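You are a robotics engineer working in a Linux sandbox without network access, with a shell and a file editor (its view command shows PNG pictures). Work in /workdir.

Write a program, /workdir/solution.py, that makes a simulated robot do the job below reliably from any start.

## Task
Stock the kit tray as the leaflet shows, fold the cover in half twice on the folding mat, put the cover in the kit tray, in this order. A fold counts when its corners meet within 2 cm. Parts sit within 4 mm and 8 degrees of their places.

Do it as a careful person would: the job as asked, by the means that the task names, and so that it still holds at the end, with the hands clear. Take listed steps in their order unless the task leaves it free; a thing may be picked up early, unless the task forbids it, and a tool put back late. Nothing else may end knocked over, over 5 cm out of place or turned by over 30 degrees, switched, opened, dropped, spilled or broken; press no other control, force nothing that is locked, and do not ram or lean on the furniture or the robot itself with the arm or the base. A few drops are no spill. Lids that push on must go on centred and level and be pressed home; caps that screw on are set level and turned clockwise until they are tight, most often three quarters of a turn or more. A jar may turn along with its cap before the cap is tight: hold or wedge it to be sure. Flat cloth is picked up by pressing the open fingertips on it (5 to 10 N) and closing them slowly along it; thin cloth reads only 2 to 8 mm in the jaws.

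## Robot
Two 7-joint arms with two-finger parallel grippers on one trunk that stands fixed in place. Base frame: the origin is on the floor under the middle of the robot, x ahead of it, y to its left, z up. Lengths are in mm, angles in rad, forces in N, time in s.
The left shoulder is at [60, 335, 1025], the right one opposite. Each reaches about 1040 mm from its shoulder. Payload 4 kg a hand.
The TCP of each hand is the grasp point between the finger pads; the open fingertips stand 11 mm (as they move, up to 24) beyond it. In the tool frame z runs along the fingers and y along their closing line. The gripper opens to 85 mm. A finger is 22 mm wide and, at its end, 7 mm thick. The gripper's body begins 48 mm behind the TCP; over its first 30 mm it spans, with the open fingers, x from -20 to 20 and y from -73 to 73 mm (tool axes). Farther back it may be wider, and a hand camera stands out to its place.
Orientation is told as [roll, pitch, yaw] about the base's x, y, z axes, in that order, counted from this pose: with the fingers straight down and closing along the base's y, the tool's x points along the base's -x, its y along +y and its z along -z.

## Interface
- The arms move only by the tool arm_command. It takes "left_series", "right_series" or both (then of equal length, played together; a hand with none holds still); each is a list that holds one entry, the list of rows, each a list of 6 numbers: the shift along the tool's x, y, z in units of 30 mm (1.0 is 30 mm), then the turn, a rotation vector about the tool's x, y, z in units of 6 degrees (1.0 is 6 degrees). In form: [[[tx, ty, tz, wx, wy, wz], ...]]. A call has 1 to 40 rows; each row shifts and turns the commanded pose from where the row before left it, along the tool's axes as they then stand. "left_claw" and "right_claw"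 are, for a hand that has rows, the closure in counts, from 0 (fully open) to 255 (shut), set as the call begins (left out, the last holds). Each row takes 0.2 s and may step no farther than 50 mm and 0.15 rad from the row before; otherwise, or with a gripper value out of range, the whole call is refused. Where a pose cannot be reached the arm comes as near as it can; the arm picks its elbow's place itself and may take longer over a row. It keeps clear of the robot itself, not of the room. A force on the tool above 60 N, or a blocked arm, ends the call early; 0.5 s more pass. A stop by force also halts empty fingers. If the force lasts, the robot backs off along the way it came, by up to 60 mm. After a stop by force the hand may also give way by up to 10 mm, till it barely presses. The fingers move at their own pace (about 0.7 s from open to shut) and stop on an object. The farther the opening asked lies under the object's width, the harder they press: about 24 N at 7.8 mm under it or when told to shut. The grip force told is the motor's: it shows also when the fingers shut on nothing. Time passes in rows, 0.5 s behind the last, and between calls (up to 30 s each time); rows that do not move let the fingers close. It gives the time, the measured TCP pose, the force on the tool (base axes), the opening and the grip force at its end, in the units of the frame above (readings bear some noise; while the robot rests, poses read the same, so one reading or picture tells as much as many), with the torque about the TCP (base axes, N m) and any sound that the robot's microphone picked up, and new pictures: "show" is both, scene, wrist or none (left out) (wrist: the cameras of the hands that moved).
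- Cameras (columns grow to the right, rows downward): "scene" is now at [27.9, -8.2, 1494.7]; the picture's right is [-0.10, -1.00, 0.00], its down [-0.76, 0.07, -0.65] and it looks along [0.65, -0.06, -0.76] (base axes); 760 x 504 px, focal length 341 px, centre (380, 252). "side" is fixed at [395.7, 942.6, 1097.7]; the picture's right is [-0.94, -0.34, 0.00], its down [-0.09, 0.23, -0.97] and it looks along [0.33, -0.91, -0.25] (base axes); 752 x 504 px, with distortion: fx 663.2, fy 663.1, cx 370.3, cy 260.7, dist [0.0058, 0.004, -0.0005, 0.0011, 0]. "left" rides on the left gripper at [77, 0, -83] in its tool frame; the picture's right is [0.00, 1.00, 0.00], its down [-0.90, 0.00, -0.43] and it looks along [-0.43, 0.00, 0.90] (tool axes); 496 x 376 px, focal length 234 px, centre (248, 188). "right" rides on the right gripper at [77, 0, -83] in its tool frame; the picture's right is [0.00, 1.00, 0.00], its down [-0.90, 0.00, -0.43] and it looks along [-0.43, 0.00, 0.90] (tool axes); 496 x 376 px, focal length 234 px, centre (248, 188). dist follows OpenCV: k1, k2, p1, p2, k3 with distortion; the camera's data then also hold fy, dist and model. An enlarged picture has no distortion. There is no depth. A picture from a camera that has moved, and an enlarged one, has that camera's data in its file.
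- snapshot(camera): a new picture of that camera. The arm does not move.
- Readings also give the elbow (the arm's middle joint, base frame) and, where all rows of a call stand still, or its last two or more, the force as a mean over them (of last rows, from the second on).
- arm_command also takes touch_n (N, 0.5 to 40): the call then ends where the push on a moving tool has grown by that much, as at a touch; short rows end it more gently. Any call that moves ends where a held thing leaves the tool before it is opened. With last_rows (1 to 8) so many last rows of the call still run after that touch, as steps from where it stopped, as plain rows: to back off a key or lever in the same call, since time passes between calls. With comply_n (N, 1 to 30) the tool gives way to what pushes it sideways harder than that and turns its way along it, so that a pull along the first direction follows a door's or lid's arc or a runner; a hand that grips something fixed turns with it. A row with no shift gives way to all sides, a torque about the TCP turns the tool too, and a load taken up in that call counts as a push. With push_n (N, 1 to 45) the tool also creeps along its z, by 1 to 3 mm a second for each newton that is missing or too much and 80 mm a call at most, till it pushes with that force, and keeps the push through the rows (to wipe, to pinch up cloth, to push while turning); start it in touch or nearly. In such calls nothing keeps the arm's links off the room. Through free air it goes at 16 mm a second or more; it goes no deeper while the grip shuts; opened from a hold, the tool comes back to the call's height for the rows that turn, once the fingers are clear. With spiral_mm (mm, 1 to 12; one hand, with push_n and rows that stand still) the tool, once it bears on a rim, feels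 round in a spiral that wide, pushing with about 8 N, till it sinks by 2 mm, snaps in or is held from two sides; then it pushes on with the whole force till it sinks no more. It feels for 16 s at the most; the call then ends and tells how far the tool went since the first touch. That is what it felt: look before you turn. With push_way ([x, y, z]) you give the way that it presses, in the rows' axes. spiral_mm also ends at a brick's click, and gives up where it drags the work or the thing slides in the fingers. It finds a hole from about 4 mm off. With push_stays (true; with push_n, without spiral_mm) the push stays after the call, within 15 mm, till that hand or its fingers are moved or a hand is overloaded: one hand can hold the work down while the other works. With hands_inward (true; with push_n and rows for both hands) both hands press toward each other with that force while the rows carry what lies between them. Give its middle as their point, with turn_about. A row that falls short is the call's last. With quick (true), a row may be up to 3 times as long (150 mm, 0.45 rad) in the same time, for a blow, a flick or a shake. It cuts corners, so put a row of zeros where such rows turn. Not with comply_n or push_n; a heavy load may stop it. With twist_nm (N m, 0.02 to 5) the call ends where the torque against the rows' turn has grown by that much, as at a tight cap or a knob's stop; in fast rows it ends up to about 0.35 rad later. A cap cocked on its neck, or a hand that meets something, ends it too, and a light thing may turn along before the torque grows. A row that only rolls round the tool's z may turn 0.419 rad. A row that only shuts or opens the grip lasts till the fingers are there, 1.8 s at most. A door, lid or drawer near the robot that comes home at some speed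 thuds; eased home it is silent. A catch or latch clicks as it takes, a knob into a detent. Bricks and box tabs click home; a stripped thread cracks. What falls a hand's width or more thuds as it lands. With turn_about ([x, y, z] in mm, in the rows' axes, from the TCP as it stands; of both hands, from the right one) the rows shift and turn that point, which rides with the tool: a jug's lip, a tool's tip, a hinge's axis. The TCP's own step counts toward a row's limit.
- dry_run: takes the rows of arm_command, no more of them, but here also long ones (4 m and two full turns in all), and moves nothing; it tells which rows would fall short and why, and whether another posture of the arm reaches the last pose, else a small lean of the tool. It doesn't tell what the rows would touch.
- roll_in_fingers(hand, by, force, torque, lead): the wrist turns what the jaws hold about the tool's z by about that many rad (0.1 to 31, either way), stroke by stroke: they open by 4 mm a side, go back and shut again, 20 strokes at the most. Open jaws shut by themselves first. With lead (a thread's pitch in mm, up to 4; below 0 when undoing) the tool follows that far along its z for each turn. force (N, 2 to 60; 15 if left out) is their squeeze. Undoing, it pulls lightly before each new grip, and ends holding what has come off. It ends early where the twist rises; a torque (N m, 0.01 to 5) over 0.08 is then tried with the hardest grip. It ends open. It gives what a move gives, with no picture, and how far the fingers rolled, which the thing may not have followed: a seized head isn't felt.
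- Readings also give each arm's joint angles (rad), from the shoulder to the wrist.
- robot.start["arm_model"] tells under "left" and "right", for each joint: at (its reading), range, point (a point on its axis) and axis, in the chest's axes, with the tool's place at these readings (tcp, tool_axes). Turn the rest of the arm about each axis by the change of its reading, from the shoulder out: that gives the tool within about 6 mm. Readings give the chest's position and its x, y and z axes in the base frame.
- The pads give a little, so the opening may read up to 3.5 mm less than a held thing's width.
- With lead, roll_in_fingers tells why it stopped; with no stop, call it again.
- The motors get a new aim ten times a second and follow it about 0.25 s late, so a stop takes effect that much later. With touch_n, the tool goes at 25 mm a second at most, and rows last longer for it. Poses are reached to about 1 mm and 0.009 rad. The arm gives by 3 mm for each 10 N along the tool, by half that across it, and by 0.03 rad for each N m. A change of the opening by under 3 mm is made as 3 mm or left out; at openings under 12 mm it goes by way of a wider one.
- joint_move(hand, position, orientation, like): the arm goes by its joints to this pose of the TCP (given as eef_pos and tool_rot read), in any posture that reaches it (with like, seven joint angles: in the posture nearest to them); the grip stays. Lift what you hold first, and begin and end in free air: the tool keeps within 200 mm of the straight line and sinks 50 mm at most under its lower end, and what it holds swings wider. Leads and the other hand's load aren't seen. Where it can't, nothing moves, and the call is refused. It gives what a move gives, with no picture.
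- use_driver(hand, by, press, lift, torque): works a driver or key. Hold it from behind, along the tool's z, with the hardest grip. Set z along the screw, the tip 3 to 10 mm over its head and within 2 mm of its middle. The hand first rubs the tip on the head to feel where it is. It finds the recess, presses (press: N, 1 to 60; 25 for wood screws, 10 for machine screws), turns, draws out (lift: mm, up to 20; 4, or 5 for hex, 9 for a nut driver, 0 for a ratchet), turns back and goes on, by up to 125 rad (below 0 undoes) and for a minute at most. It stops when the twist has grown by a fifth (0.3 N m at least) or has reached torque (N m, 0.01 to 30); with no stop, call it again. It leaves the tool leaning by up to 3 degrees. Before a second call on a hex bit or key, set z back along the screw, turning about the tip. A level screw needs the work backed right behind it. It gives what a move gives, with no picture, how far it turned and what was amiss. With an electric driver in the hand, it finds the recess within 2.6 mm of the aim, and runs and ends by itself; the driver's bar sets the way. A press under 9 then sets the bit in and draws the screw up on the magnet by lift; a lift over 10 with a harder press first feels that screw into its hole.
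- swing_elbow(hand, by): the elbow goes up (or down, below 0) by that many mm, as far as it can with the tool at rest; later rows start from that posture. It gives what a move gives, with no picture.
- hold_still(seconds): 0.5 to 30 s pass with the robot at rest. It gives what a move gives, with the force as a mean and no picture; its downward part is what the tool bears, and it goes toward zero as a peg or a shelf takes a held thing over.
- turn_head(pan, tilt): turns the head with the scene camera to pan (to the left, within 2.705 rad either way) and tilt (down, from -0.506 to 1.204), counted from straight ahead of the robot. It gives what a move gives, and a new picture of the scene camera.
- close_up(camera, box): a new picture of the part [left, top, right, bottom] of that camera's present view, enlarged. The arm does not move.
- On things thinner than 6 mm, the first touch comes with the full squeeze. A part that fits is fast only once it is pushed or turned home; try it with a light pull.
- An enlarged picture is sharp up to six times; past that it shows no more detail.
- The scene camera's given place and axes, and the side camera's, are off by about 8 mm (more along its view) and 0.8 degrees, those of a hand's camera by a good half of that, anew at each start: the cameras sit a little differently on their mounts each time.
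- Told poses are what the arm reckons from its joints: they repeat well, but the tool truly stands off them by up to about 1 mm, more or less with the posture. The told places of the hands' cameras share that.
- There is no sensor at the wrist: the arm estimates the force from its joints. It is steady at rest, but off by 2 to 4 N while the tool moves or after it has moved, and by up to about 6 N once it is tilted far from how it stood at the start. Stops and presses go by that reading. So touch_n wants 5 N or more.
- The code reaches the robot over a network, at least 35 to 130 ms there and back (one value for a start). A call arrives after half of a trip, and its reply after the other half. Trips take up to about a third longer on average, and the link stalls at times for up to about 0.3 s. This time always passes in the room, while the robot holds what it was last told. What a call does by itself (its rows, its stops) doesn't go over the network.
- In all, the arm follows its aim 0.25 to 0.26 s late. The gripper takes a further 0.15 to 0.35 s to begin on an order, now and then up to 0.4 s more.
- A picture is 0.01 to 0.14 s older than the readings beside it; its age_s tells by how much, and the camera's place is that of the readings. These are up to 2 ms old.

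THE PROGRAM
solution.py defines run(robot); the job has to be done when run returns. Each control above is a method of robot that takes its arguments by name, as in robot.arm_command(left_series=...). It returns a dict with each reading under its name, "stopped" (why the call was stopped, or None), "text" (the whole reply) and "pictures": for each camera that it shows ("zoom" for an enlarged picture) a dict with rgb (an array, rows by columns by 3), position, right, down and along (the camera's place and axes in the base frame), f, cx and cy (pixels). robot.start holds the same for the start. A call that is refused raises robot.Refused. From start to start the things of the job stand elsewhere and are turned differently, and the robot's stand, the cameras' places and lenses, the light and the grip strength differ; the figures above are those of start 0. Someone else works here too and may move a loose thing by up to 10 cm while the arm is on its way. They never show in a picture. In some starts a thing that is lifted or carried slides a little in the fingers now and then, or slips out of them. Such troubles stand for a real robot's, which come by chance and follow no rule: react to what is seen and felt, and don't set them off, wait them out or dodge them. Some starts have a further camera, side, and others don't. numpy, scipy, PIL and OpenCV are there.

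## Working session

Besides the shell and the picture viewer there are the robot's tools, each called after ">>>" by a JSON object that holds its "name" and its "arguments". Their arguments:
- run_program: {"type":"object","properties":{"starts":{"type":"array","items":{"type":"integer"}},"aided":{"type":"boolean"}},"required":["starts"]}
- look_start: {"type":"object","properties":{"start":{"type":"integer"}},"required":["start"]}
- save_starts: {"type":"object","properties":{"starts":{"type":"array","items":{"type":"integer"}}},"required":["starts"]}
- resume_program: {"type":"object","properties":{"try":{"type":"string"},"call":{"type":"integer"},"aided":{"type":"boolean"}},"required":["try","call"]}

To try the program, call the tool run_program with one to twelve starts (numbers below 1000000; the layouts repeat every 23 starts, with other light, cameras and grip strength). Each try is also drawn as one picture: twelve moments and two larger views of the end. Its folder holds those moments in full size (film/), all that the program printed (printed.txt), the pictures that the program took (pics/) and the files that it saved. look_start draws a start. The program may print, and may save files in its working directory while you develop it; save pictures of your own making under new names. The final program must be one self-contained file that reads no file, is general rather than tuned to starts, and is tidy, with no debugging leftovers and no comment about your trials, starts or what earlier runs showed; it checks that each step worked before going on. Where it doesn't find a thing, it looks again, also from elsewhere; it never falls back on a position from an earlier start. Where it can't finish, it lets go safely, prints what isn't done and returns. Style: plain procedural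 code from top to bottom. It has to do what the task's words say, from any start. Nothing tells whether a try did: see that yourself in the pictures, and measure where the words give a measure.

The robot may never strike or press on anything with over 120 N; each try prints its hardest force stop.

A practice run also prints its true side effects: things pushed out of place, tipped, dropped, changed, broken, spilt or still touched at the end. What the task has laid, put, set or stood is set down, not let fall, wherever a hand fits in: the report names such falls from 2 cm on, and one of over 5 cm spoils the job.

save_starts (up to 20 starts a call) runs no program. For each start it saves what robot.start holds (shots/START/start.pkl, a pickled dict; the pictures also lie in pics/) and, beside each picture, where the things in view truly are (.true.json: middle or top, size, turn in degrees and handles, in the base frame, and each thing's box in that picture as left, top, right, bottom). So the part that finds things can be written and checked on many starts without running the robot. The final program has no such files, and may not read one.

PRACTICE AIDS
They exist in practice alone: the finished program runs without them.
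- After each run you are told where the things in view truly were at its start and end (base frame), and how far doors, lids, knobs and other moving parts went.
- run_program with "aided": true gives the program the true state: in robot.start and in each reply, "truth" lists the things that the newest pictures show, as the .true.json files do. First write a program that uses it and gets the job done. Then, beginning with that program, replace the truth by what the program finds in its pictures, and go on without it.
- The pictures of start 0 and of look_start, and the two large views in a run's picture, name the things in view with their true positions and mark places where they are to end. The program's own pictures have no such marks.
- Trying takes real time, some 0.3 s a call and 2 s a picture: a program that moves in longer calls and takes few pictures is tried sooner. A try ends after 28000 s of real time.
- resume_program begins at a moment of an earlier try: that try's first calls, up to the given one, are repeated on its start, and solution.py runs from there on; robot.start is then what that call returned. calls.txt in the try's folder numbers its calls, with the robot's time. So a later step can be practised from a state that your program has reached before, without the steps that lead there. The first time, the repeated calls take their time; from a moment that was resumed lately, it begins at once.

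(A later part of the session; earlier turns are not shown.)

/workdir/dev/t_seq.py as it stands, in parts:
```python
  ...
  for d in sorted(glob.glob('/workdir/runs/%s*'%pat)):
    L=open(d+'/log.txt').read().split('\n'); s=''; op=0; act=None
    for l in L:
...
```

>>> {"name": "run_program", "arguments": {"starts": [112,113,114,115,116,117,118,119,120,121,123,124], "aided": true}}

```text
start 112: the program ran to its end; ended at 388 s after 162 calls; force stops 0; side effects: none; picture: runs/052_start112/film.png
truly, at the start (base frame, mm): thread spool middle [569.0, -408.0, 773.0], turned -30.0 degrees; webbing coil middle [547.0, -51.0, 752.0], turned -69.0 degrees; piping reel middle [668.0, -39.0, 752.0], turned 165.0 degrees; webbing coil middle [703.0, -496.0, 752.0], turned -110.0 degrees; piping reel middle [531.0, -322.0, 752.0], turned 84.0 degrees; tack box middle [530.0, -502.0, 762.0], turned -10.0 degrees; cover middle [678.0, 377.0, 765.0], its own corners [[758.0, 426.0, 743.0], [731.0, 289.0, 743.0], [718.0, 347.0, 799.0], [596.0, 438.0, 743.0]], 24% lying open; folding mat top [718.0, 292.0, 742.0], turned -90.0 degrees; kit tray top [818.0, -248.0, 744.0], turned -90.0 degrees
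truly, at the end (base frame, mm): thread spool middle [569.0, -408.0, 773.0], turned -30.0 degrees; webbing coil middle [547.0, -51.0, 752.0], turned -69.0 degrees; piping reel middle [668.0, -39.0, 752.0], turned 165.0 degrees; webbing coil middle [703.0, -496.0, 752.0], turned -110.0 degrees; piping reel middle [531.0, -322.0, 752.0], turned 84.0 degrees; tack box middle [530.0, -502.0, 762.0], turned -10.0 degrees; cover middle [746.0, 164.0, 746.0], its own corners [[651.0, 252.0, 753.0], [666.0, 269.0, 748.0], [665.0, 265.0, 749.0], [649.0, 248.0, 753.0]], 26% lying open; folding mat top [718.0, 292.0, 742.0], turned -90.0 degrees; kit tray top [818.0, -248.0, 744.0], turned -90.0 degrees; kit tray middle [778.0, -248.0, 765.0], turned -90.0 degrees

start 113: the program ran to its end; ended at 395 s after 163 calls; force stops 0; side effects: none; picture: runs/052_start113/film.png
truly, at the start (base frame, mm): thread spool middle [607.0, -534.0, 773.0], turned -93.0 degrees; webbing coil middle [640.0, -23.0, 752.0], turned 90.0 degrees; piping reel middle [565.0, -142.0, 752.0], turned -94.0 degrees; webbing coil middle [557.0, -305.0, 752.0], turned 178.0 degrees; piping reel middle [534.0, -221.0, 752.0], turned -144.0 degrees; tack box middle [603.0, -450.0, 762.0], turned 177.0 degrees; cover middle [674.0, 373.0, 763.0], its own corners [[758.0, 374.0, 743.0], [680.0, 270.0, 743.0], [698.0, 325.0, 791.0], [619.0, 486.0, 743.0]], 22% lying open; folding mat top [718.0, 292.0, 742.0], turned -90.0 degrees; kit tray top [818.0, -248.0, 744.0], turned -90.0 degrees; kit tray middle [778.0, -248.0, 765.0], turned -90.0 degrees
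truly, at the end (base frame, mm): thread spool middle [607.0, -534.0, 773.0], turned -93.0 degrees; webbing coil middle [640.0, -23.0, 752.0], turned 90.0 degrees; piping reel middle [565.0, -142.0, 752.0], turned -94.0 degrees; webbing coil middle [557.0, -305.0, 752.0], turned 178.0 degrees; piping reel middle [534.0, -221.0, 752.0], turned -144.0 degrees; tack box middle [603.0, -450.0, 762.0], turned 177.0 degrees; cover middle [748.0, 158.0, 746.0], its own corners [[672.0, 263.0, 745.0], [665.0, 231.0, 745.0], [646.0, 237.0, 755.0], [683.0, 274.0, 746.0]], 28% lying open; folding mat top [718.0, 292.0, 742.0], turned -90.0 degrees; kit tray top [818.0, -248.0, 744.0], turned -90.0 degrees; kit tray middle [778.0, -248.0, 765.0], turned -90.0 degrees

start 114: the program ran to its end; ended at 413 s after 168 calls; force stops 0; side effects: none; picture: runs/052_start114/film.png
truly, at the start (base frame, mm): thread spool middle [567.0, -275.0, 773.0], turned 21.0 degrees; webbing coil middle [551.0, -33.0, 752.0], turned 70.0 degrees; piping reel middle [665.0, -86.0, 752.0], turned -61.0 degrees; webbing coil middle [634.0, -544.0, 752.0], turned 144.0 degrees; piping reel middle [546.0, -157.0, 752.0], turned -21.0 degrees; tack box middle [566.0, -438.0, 762.0], turned 15.0 degrees; cover middle [696.0, 297.0, 763.0], its own corners [[796.0, 290.0, 743.0], [695.0, 198.0, 743.0], [711.0, 261.0, 785.0], [674.0, 392.0, 743.0]], 27% lying open; folding mat top [718.0, 242.0, 742.0], turned -90.0 degrees; kit tray top [818.0, -298.0, 744.0], turned -90.0 degrees
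truly, at the end (base frame, mm): thread spool middle [567.0, -275.0, 773.0], turned 21.0 degrees; webbing coil middle [551.0, -33.0, 752.0], turned 70.0 degrees; piping reel middle [665.0, -86.0, 752.0], turned -61.0 degrees; webbing coil middle [634.0, -544.0, 752.0], turned 144.0 degrees; piping reel middle [546.0, -157.0, 752.0], turned -21.0 degrees; tack box middle [566.0, -438.0, 762.0], turned 15.0 degrees; cover middle [758.0, 112.0, 746.0], its own corners [[682.0, 224.0, 746.0], [655.0, 182.0, 748.0], [649.0, 186.0, 743.0], [683.0, 215.0, 747.0]], 28% lying open; folding mat top [718.0, 242.0, 742.0], turned -90.0 degrees; kit tray top [818.0, -298.0, 744.0], turned -90.0 degrees; kit tray middle [778.0, -298.0, 765.0], turned -90.0 degrees

start 115: the program ran to its end; ended at 357 s after 147 calls; force stops 0; side effects: none; picture: runs/052_start115/film.png
truly, at the start (base frame, mm): thread spool middle [547.0, -353.0, 773.0], turned 141.0 degrees; webbing coil middle [675.0, -124.0, 752.0], turned -157.0 degrees; piping reel middle [575.0, -138.0, 752.0], turned -118.0 degrees; webbing coil middle [545.0, -474.0, 752.0], turned -28.0 degrees; piping reel middle [551.0, -230.0, 752.0], turned 92.0 degrees; tack box middle [592.0, -597.0, 762.0], turned 103.0 degrees; cover middle [692.0, 199.0, 764.0], its own corners [[776.0, 234.0, 743.0], [728.0, 108.0, 743.0], [747.0, 175.0, 790.0], [626.0, 341.0, 748.0]], 23% lying open; folding mat top [718.0, 192.0, 742.0], turned -90.0 degrees; kit tray top [818.0, -348.0, 744.0], turned -90.0 degrees; kit tray middle [778.0, -348.0, 765.0], turned -90.0 degrees
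truly, at the end (base frame, mm): thread spool middle [547.0, -353.0, 773.0], turned 141.0 degrees; webbing coil middle [675.0, -124.0, 752.0], turned -157.0 degrees; piping reel middle [575.0, -138.0, 752.0], turned -118.0 degrees; webbing coil middle [545.0, -474.0, 752.0], turned -28.0 degrees; piping reel middle [551.0, -230.0, 752.0], turned 92.0 degrees; tack box middle [592.0, -597.0, 762.0], turned 103.0 degrees; cover middle [773.0, 61.0, 746.0], its own corners [[698.0, 173.0, 748.0], [674.0, 133.0, 756.0], [665.0, 135.0, 743.0], [699.0, 166.0, 751.0]], 28% lying open; folding mat top [718.0, 192.0, 742.0], turned -90.0 degrees; kit tray top [818.0, -348.0, 744.0], turned -90.0 degrees; kit tray middle [778.0, -348.0, 765.0], turned -90.0 degrees

start 116: the program ran to its end; ended at 457 s after 194 calls; force stops 0; side effects: none; picture: runs/052_start116/film.png
truly, at the start (base frame, mm): thread spool middle [567.0, -433.0, 773.0], turned 112.0 degrees; webbing coil middle [657.0, -196.0, 752.0], turned 8.0 degrees; piping reel middle [560.0, -214.0, 752.0], turned -111.0 degrees; webbing coil middle [526.0, -599.0, 752.0], turned 162.0 degrees; piping reel middle [558.0, -349.0, 752.0], turned 47.0 degrees; tack box middle [632.0, -630.0, 762.0], turned 128.0 degrees; cover middle [684.0, 142.0, 766.0], its own corners [[754.0, 195.0, 743.0], [732.0, 60.0, 743.0], [674.0, 114.0, 801.0], [604.0, 206.0, 743.0]], 20% lying open; folding mat top [718.0, 142.0, 742.0], turned -90.0 degrees; kit tray top [818.0, -398.0, 744.0], turned -90.0 degrees
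truly, at the end (base frame, mm): thread spool middle [567.0, -433.0, 773.0], turned 112.0 degrees; webbing coil middle [657.0, -196.0, 752.0], turned 8.0 degrees; piping reel middle [560.0, -214.0, 752.0], turned -111.0 degrees; webbing coil middle [526.0, -599.0, 752.0], turned 162.0 degrees; piping reel middle [558.0, -349.0, 752.0], turned 47.0 degrees; tack box middle [632.0, -630.0, 762.0], turned 128.0 degrees; cover middle [781.0, 6.0, 746.0], its own corners [[702.0, 114.0, 752.0], [671.0, 63.0, 743.0], [675.0, 82.0, 749.0], [701.0, 113.0, 743.0]], 27% lying open; folding mat top [718.0, 142.0, 742.0], turned -90.0 degrees; kit tray top [818.0, -398.0, 744.0], turned -90.0 degrees; kit tray middle [778.0, -398.0, 765.0], turned -90.0 degrees

start 117: the program ran to its end; ended at 455 s after 184 calls; force stops 0; side effects: none; picture: runs/052_start117/film.png
truly, at the start (base frame, mm): thread spool middle [536.0, -335.0, 773.0], turned -91.0 degrees; webbing coil middle [626.0, -126.0, 752.0], turned -74.0 degrees; piping reel middle [550.0, -145.0, 752.0], turned -75.0 degrees; webbing coil middle [544.0, -426.0, 752.0], turned 173.0 degrees; piping reel middle [554.0, -262.0, 752.0], turned -90.0 degrees; tack box middle [650.0, -558.0, 762.0], turned -150.0 degrees; cover middle [687.0, 155.0, 764.0], its own corners [[780.0, 174.0, 743.0], [723.0, 51.0, 743.0], [677.0, 105.0, 811.0], [646.0, 234.0, 743.0]], 25% lying open; kit tray top [818.0, -348.0, 744.0], turned -90.0 degrees; kit tray middle [778.0, -348.0, 765.0], turned -90.0 degrees
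truly, at the end (base frame, mm): thread spool middle [536.0, -335.0, 773.0], turned -91.0 degrees; webbing coil middle [626.0, -126.0, 752.0], turned -74.0 degrees; piping reel middle [550.0, -145.0, 752.0], turned -75.0 degrees; webbing coil middle [544.0, -426.0, 752.0], turned 173.0 degrees; piping reel middle [554.0, -262.0, 752.0], turned -90.0 degrees; tack box middle [650.0, -558.0, 762.0], turned -150.0 degrees; cover middle [780.0, 64.0, 746.0], its own corners [[701.0, 169.0, 757.0], [685.0, 152.0, 745.0], [684.0, 152.0, 747.0], [703.0, 168.0, 749.0]], 26% lying open; folding mat top [718.0, 192.0, 742.0], turned -90.0 degrees; kit tray top [818.0, -348.0, 744.0], turned -90.0 degrees; kit tray middle [778.0, -348.0, 765.0], turned -90.0 degrees

start 118: the program ran to its end; ended at 410 s after 166 calls; force stops 0; side effects: none; picture: runs/052_start118/film.png
truly, at the start (base frame, mm): thread spool middle [541.0, -358.0, 773.0], turned -116.0 degrees; webbing coil middle [523.0, -107.0, 752.0], turned -27.0 degrees; piping reel middle [715.0, -144.0, 752.0], turned 146.0 degrees; webbing coil middle [568.0, -454.0, 752.0], turned -96.0 degrees; piping reel middle [541.0, -241.0, 752.0], turned -134.0 degrees; tack box middle [635.0, -614.0, 762.0], turned 100.0 degrees; cover middle [712.0, 245.0, 764.0], its own corners [[803.0, 256.0, 743.0], [725.0, 140.0, 743.0], [714.0, 213.0, 799.0], [670.0, 354.0, 743.0]], 24% lying open; folding mat top [718.0, 192.0, 742.0], turned -90.0 degrees; kit tray top [818.0, -348.0, 744.0], turned -90.0 degrees
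truly, at the end (base frame, mm): thread spool middle [541.0, -358.0, 773.0], turned -116.0 degrees; webbing coil middle [523.0, -107.0, 752.0], turned -27.0 degrees; piping reel middle [715.0, -144.0, 752.0], turned 146.0 degrees; webbing coil middle [568.0, -454.0, 752.0], turned -96.0 degrees; piping reel middle [541.0, -241.0, 752.0], turned -134.0 degrees; tack box middle [635.0, -614.0, 762.0], turned 100.0 degrees; cover middle [777.0, 58.0, 746.0], its own corners [[687.0, 153.0, 748.0], [687.0, 149.0, 743.0], [687.0, 151.0, 745.0], [686.0, 150.0, 747.0]], 25% lying open; folding mat top [718.0, 192.0, 742.0], turned -90.0 degrees; kit tray top [818.0, -348.0, 744.0], turned -90.0 degrees; kit tray middle [778.0, -348.0, 765.0], turned -90.0 degrees

start 119: the program ran to its end; ended at 425 s after 163 calls; force stops 0; side effects: none; picture: runs/052_start119/film.png
truly, at the start (base frame, mm): thread spool middle [567.0, -376.0, 773.0], turned -73.0 degrees; webbing coil middle [543.0, -77.0, 753.0], turned -52.0 degrees; piping reel middle [667.0, -143.0, 752.0], turned -61.0 degrees; webbing coil middle [544.0, -477.0, 752.0], turned 25.0 degrees; piping reel middle [557.0, -186.0, 752.0], turned -105.0 degrees; tack box middle [597.0, -603.0, 762.0], turned -168.0 degrees; cover middle [674.0, 211.0, 766.0], its own corners [[754.0, 263.0, 743.0], [749.0, 127.0, 743.0], [750.0, 202.0, 787.0], [582.0, 270.0, 743.0]], 24% lying open; kit tray top [818.0, -348.0, 744.0], turned -90.0 degrees; kit tray middle [778.0, -348.0, 765.0], turned -90.0 degrees
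truly, at the end (base frame, mm): thread spool middle [567.0, -376.0, 773.0], turned -73.0 degrees; webbing coil middle [543.0, -77.0, 753.0], turned -52.0 degrees; piping reel middle [667.0, -143.0, 752.0], turned -61.0 degrees; webbing coil middle [544.0, -477.0, 752.0], turned 25.0 degrees; piping reel middle [557.0, -186.0, 752.0], turned -105.0 degrees; tack box middle [597.0, -603.0, 762.0], turned -168.0 degrees; cover middle [777.0, 63.0, 747.0], its own corners [[692.0, 164.0, 748.0], [685.0, 152.0, 745.0], [683.0, 150.0, 745.0], [693.0, 152.0, 760.0]], 26% lying open; folding mat top [718.0, 192.0, 742.0], turned -90.0 degrees; kit tray top [818.0, -348.0, 744.0], turned -90.0 degrees; kit tray middle [778.0, -348.0, 765.0], turned -90.0 degrees

start 120: the program ran to its end; ended at 391 s after 162 calls; force stops 0; side effects: none; picture: runs/052_start120/film.png
truly, at the start (base frame, mm): thread spool middle [564.0, -357.0, 773.0], turned -162.0 degrees; webbing coil middle [645.0, -83.0, 753.0], turned 154.0 degrees; piping reel middle [569.0, -175.0, 752.0], turned -106.0 degrees; webbing coil middle [586.0, -555.0, 752.0], turned 106.0 degrees; piping reel middle [550.0, -273.0, 752.0], turned -70.0 degrees; tack box middle [535.0, -439.0, 762.0], turned 150.0 degrees; cover middle [679.0, 269.0, 765.0], its own corners [[768.0, 279.0, 743.0], [693.0, 167.0, 743.0], [706.0, 221.0, 779.0], [645.0, 421.0, 743.0]], 24% lying open; folding mat top [718.0, 192.0, 742.0], turned -90.0 degrees; kit tray top [818.0, -348.0, 744.0], turned -90.0 degrees; kit tray middle [778.0, -348.0, 765.0], turned -90.0 degrees
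truly, at the end (base frame, mm): thread spool middle [564.0, -357.0, 773.0], turned -162.0 degrees; webbing coil middle [645.0, -83.0, 753.0], turned 154.0 degrees; piping reel middle [569.0, -175.0, 752.0], turned -106.0 degrees; webbing coil middle [586.0, -555.0, 752.0], turned 106.0 degrees; piping reel middle [550.0, -273.0, 752.0], turned -70.0 degrees; tack box middle [535.0, -439.0, 762.0], turned 150.0 degrees; cover middle [772.0, 60.0, 746.0], its own corners [[694.0, 169.0, 749.0], [678.0, 135.0, 759.0], [666.0, 134.0, 748.0], [704.0, 154.0, 750.0]], 27% lying open; folding mat top [718.0, 192.0, 742.0], turned -90.0 degrees; kit tray top [818.0, -348.0, 744.0], turned -90.0 degrees; kit tray middle [778.0, -348.0, 765.0], turned -90.0 degrees

start 121: the program ran to its end; ended at 367 s after 146 calls; force stops 0; side effects: none; picture: runs/052_start121/film.png
truly, at the start (base frame, mm): thread spool middle [571.0, -280.0, 773.0], turned 165.0 degrees; webbing coil middle [546.0, -72.0, 754.0], turned 170.0 degrees; piping reel middle [564.0, -202.0, 752.0], turned 96.0 degrees; webbing coil middle [565.0, -393.0, 752.0], turned -99.0 degrees; piping reel middle [719.0, -145.0, 752.0], turned 79.0 degrees; tack box middle [615.0, -622.0, 762.0], turned 85.0 degrees; cover middle [666.0, 175.0, 764.0], its own corners [[763.0, 180.0, 743.0], [676.0, 77.0, 743.0], [688.0, 103.0, 776.0], [675.0, 334.0, 743.0]], 24% lying open; folding mat top [718.0, 192.0, 742.0], turned -90.0 degrees; kit tray top [818.0, -348.0, 744.0], turned -90.0 degrees; kit tray middle [778.0, -348.0, 765.0], turned -90.0 degrees
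truly, at the end (base frame, mm): thread spool middle [571.0, -280.0, 773.0], turned 165.0 degrees; webbing coil middle [546.0, -72.0, 754.0], turned 170.0 degrees; piping reel middle [564.0, -202.0, 752.0], turned 96.0 degrees; webbing coil middle [565.0, -393.0, 752.0], turned -99.0 degrees; piping reel middle [719.0, -145.0, 752.0], turned 79.0 degrees; tack box middle [615.0, -622.0, 762.0], turned 85.0 degrees; cover middle [773.0, 60.0, 746.0], its own corners [[696.0, 173.0, 743.0], [670.0, 125.0, 749.0], [662.0, 129.0, 743.0], [696.0, 167.0, 749.0]], 28% lying open; folding mat top [718.0, 192.0, 742.0], turned -90.0 degrees; kit tray top [818.0, -348.0, 744.0], turned -90.0 degrees; kit tray middle [778.0, -348.0, 765.0], turned -90.0 degrees

start 123: the program ran to its end; ended at 356 s after 144 calls; force stops 0; side effects: none; picture: runs/052_start123/film.png
truly, at the start (base frame, mm): thread spool middle [565.0, -279.0, 773.0], turned 65.0 degrees; webbing coil middle [562.0, -105.0, 752.0], turned -144.0 degrees; piping reel middle [553.0, -194.0, 752.0], turned -44.0 degrees; webbing coil middle [578.0, -536.0, 752.0], turned -160.0 degrees; piping reel middle [670.0, -79.0, 752.0], turned 112.0 degrees; tack box middle [560.0, -443.0, 762.0], turned 119.0 degrees; cover middle [686.0, 298.0, 765.0], its own corners [[780.0, 302.0, 743.0], [683.0, 206.0, 743.0], [707.0, 258.0, 782.0], [669.0, 453.0, 743.0]], 24% lying open; kit tray top [818.0, -298.0, 744.0], turned -90.0 degrees; kit tray middle [778.0, -298.0, 765.0], turned -90.0 degrees
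truly, at the end (base frame, mm): thread spool middle [565.0, -279.0, 773.0], turned 65.0 degrees; webbing coil middle [562.0, -105.0, 752.0], turned -144.0 degrees; piping reel middle [553.0, -194.0, 752.0], turned -44.0 degrees; webbing coil middle [578.0, -536.0, 752.0], turned -160.0 degrees; piping reel middle [670.0, -79.0, 752.0], turned 112.0 degrees; tack box middle [560.0, -443.0, 762.0], turned 119.0 degrees; cover middle [759.0, 110.0, 746.0], its own corners [[670.0, 203.0, 762.0], [668.0, 198.0, 743.0], [667.0, 200.0, 745.0], [675.0, 203.0, 745.0]], 25% lying open; folding mat top [718.0, 242.0, 742.0], turned -90.0 degrees; kit tray top [818.0, -298.0, 744.0], turned -90.0 degrees; kit tray middle [778.0, -298.0, 765.0], turned -90.0 degrees

start 124: the program ran to its end; ended at 472 s after 199 calls; force stops 0; side effects: none; picture: runs/052_start124/film.png
truly, at the start (base frame, mm): thread spool middle [617.0, -517.0, 773.0], turned -146.0 degrees; webbing coil middle [641.0, -26.0, 752.0], turned 90.0 degrees; piping reel middle [550.0, -13.0, 752.0], turned -76.0 degrees; webbing coil middle [538.0, -298.0, 752.0], turned 94.0 degrees; piping reel middle [573.0, -184.0, 752.0], turned -177.0 degrees; tack box middle [629.0, -442.0, 762.0], turned -70.0 degrees; cover middle [704.0, 271.0, 765.0], its own corners [[793.0, 312.0, 743.0], [772.0, 178.0, 743.0], [733.0, 254.0, 792.0], [623.0, 354.0, 743.0]], 23% lying open; kit tray top [818.0, -248.0, 744.0], turned -90.0 degrees; kit tray middle [778.0, -248.0, 765.0], turned -90.0 degrees
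truly, at the end (base frame, mm): thread spool middle [617.0, -517.0, 773.0], turned -146.0 degrees; webbing coil middle [641.0, -26.0, 752.0], turned 90.0 degrees; piping reel middle [549.0, -16.0, 752.0], turned -77.0 degrees; webbing coil middle [538.0, -298.0, 752.0], turned 94.0 degrees; piping reel middle [573.0, -184.0, 752.0], turned -177.0 degrees; tack box middle [629.0, -442.0, 762.0], turned -70.0 degrees; cover middle [725.0, 158.0, 748.0], its own corners [[659.0, 248.0, 750.0], [599.0, 206.0, 753.0], [598.0, 222.0, 745.0], [660.0, 258.0, 743.0]], 27% lying open; folding mat top [718.0, 292.0, 742.0], turned -90.0 degrees; kit tray top [818.0, -248.0, 744.0], turned -90.0 degrees; kit tray middle [778.0, -248.0, 765.0], turned -90.0 degrees
```

```bash
cd /workdir; grep -E "^C (delta|corners)" runs/052_start*/log.txt | sed 's/runs\/052_//; s/\/log.txt//' | cut -c1-220
```

```text
start112:C delta front w2.4 446,204 -18,1,-17 -18,-2,-14 -29,7,-12 gap 32
start112:C delta on w2.4 497,175 -19,2,-16 -48,41,-36 -46,46,-34 gap 73
start112:C delta laid 0 off -0.5 roll 0 face acw w2.4 635,220 0,20,-3 37,55,-9 40,53,-8 gap 67
start112:C delta front w2.4 453,204 -28,2,-13 -31,-3,-12 -43,13,-8 gap 46
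start112:C delta on w2.4 467,190 -3,-1,1 -15,16,-11 -12,18,-6 gap 25
start112:C delta laid 1 off -0.5 roll 0.7 face acw w2.4 647,248 2,2,1 17,19,-2 18,15,0 gap 26
start112:C delta front w2.4 449,204 -21,2,-12 -21,-1,-10 -23,2,-7 gap 24
start112:C delta on w2.4 462,208 -2,-3,2 -6,-8,17 10,-19,23 gap 31
start112:C delta laid 2 off -0.5 roll 1.45 face acw w2.4 666,269 1,-1,2 -6,-5,4 -16,-22,-2 gap 27
start112:C delta front w2.4 457,198 -28,9,-17 -28,7,-15 -30,10,-12 gap 34
start112:C delta on w2.4 469,190 -2,2,-2 -12,20,-16 -11,18,-11 gap 28
start112:C delta laid 3 off -0.5 roll 0.7 face acw w2.4 648,248 3,4,0 18,21,-4 17,17,-3 gap 28
start112:C delta packet w36.4 649,248 2,4,0 17,21,-5 16,17,-4 gap 27
start112:C corners [ 22.59 -13.98] [[22.0, -8.0], [7.0, -26.0]] way [-4.86 -6.99]
start112:C delta seen w36.4 649,248 2,4,0 17,21,-5 16,17,-4 gap 27
start113:C delta front w2.3 455,208 -25,-18,-5 -12,-2,-17 -35,-22,-4 gap 42
start113:C delta on w2.3 493,198 -11,-21,6 -43,16,-30 -35,6,-22 gap 61
start113:C delta laid 0 off -0.5 roll 0.7 face acw w2.3 654,218 -17,11,13 16,55,0 8,45,0 gap 57
start113:C delta front w2.3 458,204 -22,-15,-7 -33,-4,-20 -32,-12,-5 gap 39
start113:C delta on w2.3 506,192 -10,-22,5 -42,31,-46 -45,25,-35 gap 80
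start113:C delta laid 1 off -0.5 roll 0 face acw w2.3 649,205 -18,11,12 31,73,-2 25,65,-1 gap 80
start113:C delta front w2.3 456,208 -20,-18,-6 -32,-3,-20 -31,-15,-5 gap 38
start113:C delta on w2.9 474,221 -12,-23,8 -18,-13,15 0,-27,19 gap 33
start113:C delta laid 2 off -0.5 roll 1.45 face acw w2.3 681,246 -24,5,3 -16,8,10 -28,-9,1 gap 29
start113:C delta front w2.3 456,206 -16,-15,-4 -42,0,-16 -33,-11,-1 gap 45
start113:C delta on w2.3 477,205 -6,-19,1 -29,21,-27 -21,9,-19 gap 54
start113:C delta laid 3 off -0.5 roll 0.7 face acw w2.3 665,231 -18,6,10 17,43,1 7,32,0 gap 52
start113:C delta packet w36.4 665,231 -19,6,10 18,43,1 7,32,0 gap 53
start113:C corners [ 26.71 -20.01] [[36.0, -6.0], [18.0, -34.0], [4.0, -47.0]] way [ -3.15 -10.17]
start113:C delta seen w36.4 665,231 -19,6,10 18,43,1 7,32,0 gap 53
start114:C delta front w2.3 465,192 -16,2,3 -31,-4,0 -43,-3,15 gap 46
start114:C delta on w2.3 479,189 6,2,3 -20,15,1 -5,11,1 gap 29
start114:C delta laid 0 off -0.5 roll 0.7 face cw w2.3 660,200 2,-6,3 16,22,8 13,7,3 gap 32
start114:C delta front w2.3 460,194 -15,4,3 -40,-2,0 -42,-2,14 gap 44
start114:C delta on w2.3 496,176 4,5,5 -34,34,-17 -27,36,-10 gap 53
start114:C delta laid 1 off -0.5 roll 0 face cw w2.3 648,183 5,-4,5 33,42,3 35,33,4 gap 54
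start114:C delta front w2.3 461,195 -11,5,4 -37,-3,0 -40,-2,15 gap 43
start114:C delta on w2.3 472,206 2,2,5 -2,-10,20 21,-16,15 gap 30
start114:C delta laid 2 off -0.5 roll 1.45 face cw w2.3 678,215 2,-5,2 -9,-7,12 -15,-28,2 gap 32
start114:C delta front w2.3 460,196 -12,7,2 -36,-1,-1 -46,-3,15 gap 48
start114:C delta on w2.3 495,176 4,5,5 -33,33,-14 -25,34,-8 gap 50
start114:C delta laid 3 off -0.5 roll 0 face cw w2.3 649,186 6,-4,5 33,38,3 34,29,4 gap 50
start114:C delta packet w36.3 649,186 6,-4,5 33,38,3 34,29,4 gap 50
start114:C corners [  9.65 -40.72] [[39.0, -4.0], [2.0, -40.0]] way [14.7  14.58]
start114:C delta seen w36.3 649,186 6,-4,5 33,38,3 34,29,4 gap 50
start115:C delta front w2.4 453,181 -14,15,0 -11,4,-3 -50,-1,13 gap 52
start115:C delta on w2.4 493,182 2,6,11 -21,20,6 -8,16,11 gap 30
start115:C delta laid 0 off -0.5 roll 0.7 face cw w2.4 676,151 6,-3,12 20,21,9 17,7,12 gap 30
start115:C delta front w2.4 460,183 -19,13,0 -35,2,-3 -60,0,14 gap 62
start115:C delta on w2.4 511,169 2,12,16 -39,34,-2 -36,38,3 gap 52
start115:C delta laid 1 off -0.5 roll 0 face cw w2.4 661,132 12,-2,16 35,38,5 39,35,8 gap 53
start115:C delta front w2.4 451,187 -15,13,1 -22,1,-2 -53,-2,15 gap 55
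start115:C delta on w2.4 478,199 2,4,6 6,-10,10 28,-16,13 gap 35
start115:C delta laid 2 off -0.5 roll 1.45 face cw w2.4 701,173 4,-3,6 -10,-6,8 -17,-29,12 gap 36
start115:C delta front w2.4 448,189 -10,12,-1 -33,2,-2 -54,-2,16 gap 56
start115:C delta on w2.4 510,170 2,8,13 -38,33,-2 -31,33,5 gap 50
start115:C delta laid 3 off -0.5 roll 0 face cw w2.4 665,135 9,-2,14 33,38,5 34,31,8 gap 51
start115:C delta packet w36.4 665,135 9,-2,13 33,38,5 34,31,8 gap 51
start115:C corners [ 15.5  -37.76] [[40.0, -7.0], [5.0, -39.0]] way [10.14 10.95]
start115:C delta seen w36.4 665,135 9,-2,13 33,38,5 34,31,8 gap 51
start116:C delta front w2.4 476,137 -39,11,-20 -36,0,-2 -52,-14,-1 gap 54
start116:C delta on w2.4 525,125 -19,7,0 -27,12,-2 -28,10,9 gap 31
start116:C delta laid 0 off 9 roll 0.7 face acw w2.4 683,78 7,19,0 12,27,0 11,28,10 gap 32
start116:C delta front w2.4 471,137 -20,9,-19 -37,-3,0 -52,-13,1 gap 54
start116:C delta on w2.4 540,120 -21,4,5 -53,29,-2 -55,30,7 gap 63
start116:C delta laid 1 off 9 roll 0 face acw w2.4 675,61 4,20,6 28,53,0 29,54,9 gap 62
start116:C delta front w2.4 473,138 -27,5,-18 -38,-5,0 -53,-15,1 gap 55
start116:C delta on w2.4 501,147 -12,5,9 11,-16,0 16,-21,9 gap 38
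start116:C delta laid 2 off 9 roll 1.45 face acw w2.4 698,101 5,11,10 -15,-13,0 -20,-18,9 gap 38
start116:C delta front w2.4 466,138 -22,8,-17 -36,-1,0 -50,-10,2 gap 51
start116:C delta on w2.4 538,117 -19,3,6 -50,30,-2 -52,31,8 gap 61
start116:C delta laid 3 off 9 roll 0 face acw w2.4 671,63 4,19,6 30,50,0 31,51,9 gap 60
start116:C delta packet w36.3 671,63 4,19,6 30,50,0 31,51,9 gap 60
start116:C corners [ 38.77 -10.62] [[35.0, -7.0], [7.0, -36.0], [1.0, -52.0]] way [-17.29 -22.91]
start116:C delta seen w36.3 671,63 4,19,6 30,50,0 31,51,9 gap 60
start117:C delta front w2.7 456,192 -23,3,-16 -26,2,-16 -28,-6,-15 gap 32
start117:C delta on w2.7 514,175 -20,5,0 -38,28,0 -40,28,10 gap 50
start117:C delta laid 0 off -0.5 roll 0.7 face acw w2.7 680,144 2,9,6 25,26,5 25,27,15 gap 40
start117:C delta front w2.7 448,198 -12,-4,-4 -15,-1,-2 -18,-8,-1 gap 20
start117:C delta on w2.7 511,173 -4,-1,4 -38,33,-6 -41,33,5 gap 53
start117:C delta laid 1 off -0.5 roll 0 face acw w2.7 674,136 0,4,4 34,37,2 34,38,11 gap 52
start117:C delta front w2.7 443,203 -11,-8,-2 -12,-3,0 -17,-11,0 gap 20
start117:C delta on w2.7 478,202 1,-3,1 3,-2,7 5,-7,15 gap 17
start117:C delta laid 2 off -0.5 roll 1.45 face acw w2.7 700,166 -3,-1,1 -2,-3,6 -7,-6,13 gap 16
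start117:C delta front w2.7 441,200 -11,-5,-1 -14,-3,0 -16,-10,1 gap 19
start117:C delta on w2.7 493,187 0,-1,2 -17,17,3 -18,16,13 gap 27
start117:C delta laid 3 off -0.5 roll 0.7 face acw w2.7 685,152 -1,0,2 18,16,4 16,17,12 gap 26
start117:C delta packet w36.0 685,152 -1,0,2 18,16,4 16,17,12 gap 26
start117:C corners [20.23 -7.7 ] [[2.0, -20.0]] way [-14.9 -18.8]
start117:C delta seen w36.0 685,152 -1,0,2 18,16,4 16,17,12 gap 26
start118:C delta front w2.4 473,185 -39,10,-14 -47,-3,5 -47,-6,7 gap 48
start118:C delta on w2.4 509,177 -14,5,1 -16,9,1 -16,8,3 gap 18
start118:C delta laid 0 off 9 roll 0.7 face acw w2.4 678,140 4,11,2 9,14,2 8,16,4 gap 18
start118:C delta front w2.4 477,193 -40,10,-12 -53,-9,8 -50,-13,11 gap 54
start118:C delta on w2.4 525,169 -18,5,0 -41,27,-2 -41,26,-1 gap 49
start118:C delta laid 1 off 9 roll 0 face acw w2.4 669,124 5,17,0 27,41,1 27,41,2 gap 49
start118:C delta front w2.4 470,194 -23,5,-9 -42,-14,15 -42,-16,17 gap 48
start118:C delta on w2.4 480,204 0,-3,4 25,-26,3 27,-28,4 gap 39
start118:C delta laid 2 off 9 roll 1.45 face acw w2.4 707,168 -4,-3,3 -27,-27,0 -29,-29,1 gap 41
start118:C delta front w2.4 472,191 -26,9,-12 -44,-9,10 -43,-11,12 gap 46
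start118:C delta on w2.4 497,188 -4,1,2 -3,-1,4 -5,0,4 gap 6
start118:C delta laid 3 off 9 roll 0.7 face acw w2.4 687,149 0,2,2 -1,1,4 0,3,5 gap 6
start118:C delta packet w36.4 687,149 0,2,2 -1,1,4 0,4,5 gap 6
start118:C corners [ 2.38 -7.45] [[2.0, -5.0]] way [ 2.7 -3.2]
start118:C delta seen w36.4 687,149 0,2,2 -1,1,4 0,4,5 gap 6
start119:C delta front w2.9 453,207 -5,-9,0 -26,-20,11 -53,-23,18 gap 61
start119:C delta on w2.9 507,187 -1,-1,2 -16,3,2 -24,15,12 gap 31
start119:C delta laid 0 off 9 roll 0 face cw w2.9 681,137 0,1,2 5,16,2 16,24,13 gap 32
start119:C delta front w2.9 453,201 -9,-3,1 -22,-16,13 -41,-18,18 gap 48
start119:C delta on w2.4 492,198 -1,-1,1 -14,0,2 -10,1,15 gap 18
start119:C delta laid 1 off 9 roll 0.7 face cw w2.9 693,150 -1,1,2 1,14,4 1,8,16 gap 18
start119:C delta front w2.9 455,198 0,1,-1 -25,-14,13 -44,-15,19 gap 51
start119:C delta on w2.9 479,210 -1,1,1 10,-23,4 26,-27,13 gap 41
start119:C delta laid 2 off 9 roll 1.45 face cw w2.4 714,167 1,1,2 -22,-10,3 -28,-26,12 gap 41
start119:C delta front w2.9 449,194 0,4,-1 -23,-9,13 -41,-12,20 gap 49
start119:C delta on w2.9 492,194 -2,2,1 -16,4,2 -8,4,15 gap 17
start119:C delta laid 3 off 9 roll 0.7 face cw w2.4 683,150 2,2,0 9,14,3 10,2,16 gap 19
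start119:C delta packet w36.5 683,150 2,2,0 9,14,3 10,2,15 gap 18
start119:C corners [ 11.44 -25.51] [[12.0, -5.0], [2.0, -17.0]] way [-0.96 10.5 ]
start119:C delta seen w36.5 683,150 2,2,0 9,14,3 10,2,15 gap 18
start120:C delta front w2.4 446,196 -7,8,3 -15,-21,16 -26,-7,34 gap 43
start120:C delta on w2.4 511,174 -2,12,9 -39,26,-8 -24,37,-4 gap 48
start120:C delta laid 0 off 9 roll 0 face cw w2.4 663,132 13,2,9 28,40,-3 39,25,-1 gap 49
start120:C delta front w2.4 447,193 -9,9,3 -20,-15,16 -27,-3,35 gap 44
start120:C delta on w2.4 496,180 1,6,9 -17,13,6 3,21,3 gap 22
start120:C delta laid 1 off 9 roll 0.7 face cw w2.4 673,148 8,-2,11 13,17,8 22,-2,4 gap 23
start120:C delta front w2.4 447,192 -10,11,4 -16,-13,15 -28,0,33 gap 43
start120:C delta on w2.4 483,192 1,8,11 8,-9,15 28,-2,7 gap 29
start120:C delta laid 2 off 9 roll 1.45 face cw w2.4 698,170 5,-1,8 -9,-7,11 -4,-28,4 gap 29
start120:C delta front w2.4 448,191 -11,12,3 -14,-8,13 -28,4,26 gap 38
start120:C delta on w2.4 512,169 -2,12,11 -37,28,-5 -22,38,-2 gap 47
start120:C delta laid 3 off 9 roll 0 face cw w2.4 666,134 12,1,11 28,35,1 38,20,2 gap 45
start120:C delta packet w36.5 666,134 12,1,11 28,35,1 38,20,2 gap 45
start120:C corners [ 44.44 -27.28] [[34.0, -6.0], [3.0, -37.0]] way [-22.58   1.95]
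start120:C delta seen w36.5 666,134 12,1,11 28,35,1 38,20,2 gap 45
start121:C delta front w2.3 462,185 -22,7,1 -19,3,-5 -51,-10,10 gap 53
start121:C delta on w2.3 516,168 0,10,4 -45,34,-12 -44,36,-1 gap 58
start121:C delta laid 0 off -0.5 roll 0 face cw w2.3 661,129 11,-1,5 36,47,0 38,43,6 gap 59
start121:C delta front w2.3 462,187 -16,7,3 -17,4,-3 -44,-7,11 gap 46
start121:C delta on w2.3 493,184 6,1,2 -22,15,1 -11,10,12 gap 31
start121:C delta laid 1 off -0.5 roll 0.7 face cw w2.3 677,148 2,-6,2 16,24,3 12,11,12 gap 33
start121:C delta front w2.3 461,188 -16,5,1 -30,3,-4 -43,-6,12 gap 45
start121:C delta on w2.3 478,198 7,4,2 6,-9,10 29,-21,10 gap 37
start121:C delta laid 2 off -0.5 roll 1.45 face cw w2.3 695,166 5,-5,2 -9,-6,10 -20,-29,7 gap 36
start121:C delta front w2.3 457,190 -17,8,2 -30,3,-3 -44,-8,14 gap 47
start121:C delta on w2.3 510,168 4,8,6 -39,34,-12 -36,35,0 gap 53
start121:C delta laid 3 off -0.5 roll 0 face cw w2.3 662,128 8,-3,6 34,45,0 34,38,6 gap 56
start121:C delta packet w36.4 662,129 8,-4,6 34,44,0 34,38,6 gap 56
start121:C corners [ 42.53 -13.53] [[40.0, -4.0], [4.0, -42.0]] way [-16.81 -13.49]
start121:C delta seen w36.4 662,129 8,-4,6 34,44,0 34,38,6 gap 56
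start123:C delta front w2.9 459,198 -28,6,-21 -27,6,-5 -56,-16,-2 gap 58
start123:C delta on w2.9 480,198 -4,-2,4 -12,8,2 -14,6,14 gap 21
start123:C delta laid 0 off 9 roll 0.7 face acw w2.9 665,195 -1,4,3 9,13,2 7,12,15 gap 20
start123:C delta front w2.9 444,205 -14,4,-7 -12,2,12 -35,-22,12 gap 43
start123:C delta on w2.9 496,183 -7,2,8 -25,27,-12 -34,21,3 gap 40
start123:C delta laid 1 off 9 roll 0 face acw w2.9 655,179 2,6,8 21,32,-3 22,32,11 gap 40
start123:C delta front w2.9 451,206 -20,5,-5 -14,-1,13 -41,-23,15 gap 49
start123:C delta on w2.9 465,214 -4,0,8 19,-22,4 28,-29,15 gap 44
start123:C delta laid 2 off 9 roll 1.45 face acw w2.9 693,218 1,0,10 -23,-20,-3 -31,-31,7 gap 45
start123:C delta front w2.9 446,208 -20,6,-6 -17,3,14 -41,-24,15 gap 50
start123:C delta on w2.9 478,200 -2,-1,1 -5,7,2 -9,0,16 gap 18
start123:C delta laid 3 off 9 roll 0.7 face acw w2.9 668,198 -1,2,2 7,5,2 2,5,19 gap 20
start123:C delta packet w35.8 668,198 -1,2,2 7,5,2 2,5,19 gap 20
start123:C corners [  7.27 -11.75] [[2.0, -7.0]] way [-2.1 -1.6]
start123:C delta seen w35.8 668,198 -1,2,2 7,5,2 2,5,19 gap 20
start124:C delta front w2.4 441,181 6,-14,-24 -10,17,-31 -33,18,-24 gap 50
start124:C delta on w2.4 514,147 -21,0,-10 -57,59,-39 -65,95,-24 gap 118
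start124:C delta laid 0 off -0.5 roll 0 face acw w2.4 595,195 2,22,-10 58,73,-10 98,67,-3 gap 119
start124:C delta front w2.4 445,178 5,-10,-20 -6,25,-28 -35,28,-21 gap 55
start124:C delta on w2.4 492,160 -8,-5,-12 -35,34,-16 -34,55,-8 gap 66
start124:C delta laid 1 off -0.5 roll 0.7 face acw w2.4 598,211 -1,17,-6 40,39,-5 65,35,1 gap 74
start124:C delta front w2.4 446,171 1,-10,-17 -11,27,-27 -36,33,-20 gap 57
start124:C delta on w2.4 468,177 -6,-7,-10 -11,28,-6 -4,28,7 gap 39
start124:C delta laid 2 off -0.5 roll 1.45 face acw w2.4 631,255 -2,5,2 27,2,-3 30,-9,-1 gap 35
start124:C delta front w2.4 458,163 14,7,-25 -22,42,-35 -44,41,-26 gap 67
start124:C delta on w2.4 515,142 -21,0,-11 -59,61,-22 -53,60,-11 gap 88
start124:C delta laid 3 off -0.5 roll 0 face acw w2.4 599,205 -1,17,-8 61,53,-10 60,43,-3 gap 81
start124:C delta packet w36.4 599,206 -1,16,-8 61,52,-10 60,42,-3 gap 81
start124:C corners [ 10.47 -14.41] [[7.0, -15.0]] way [ 0.3 -6.8]
start124:C delta seen w36.4 599,206 -1,16,-8 61,52,-10 60,42,-3 gap 81
```

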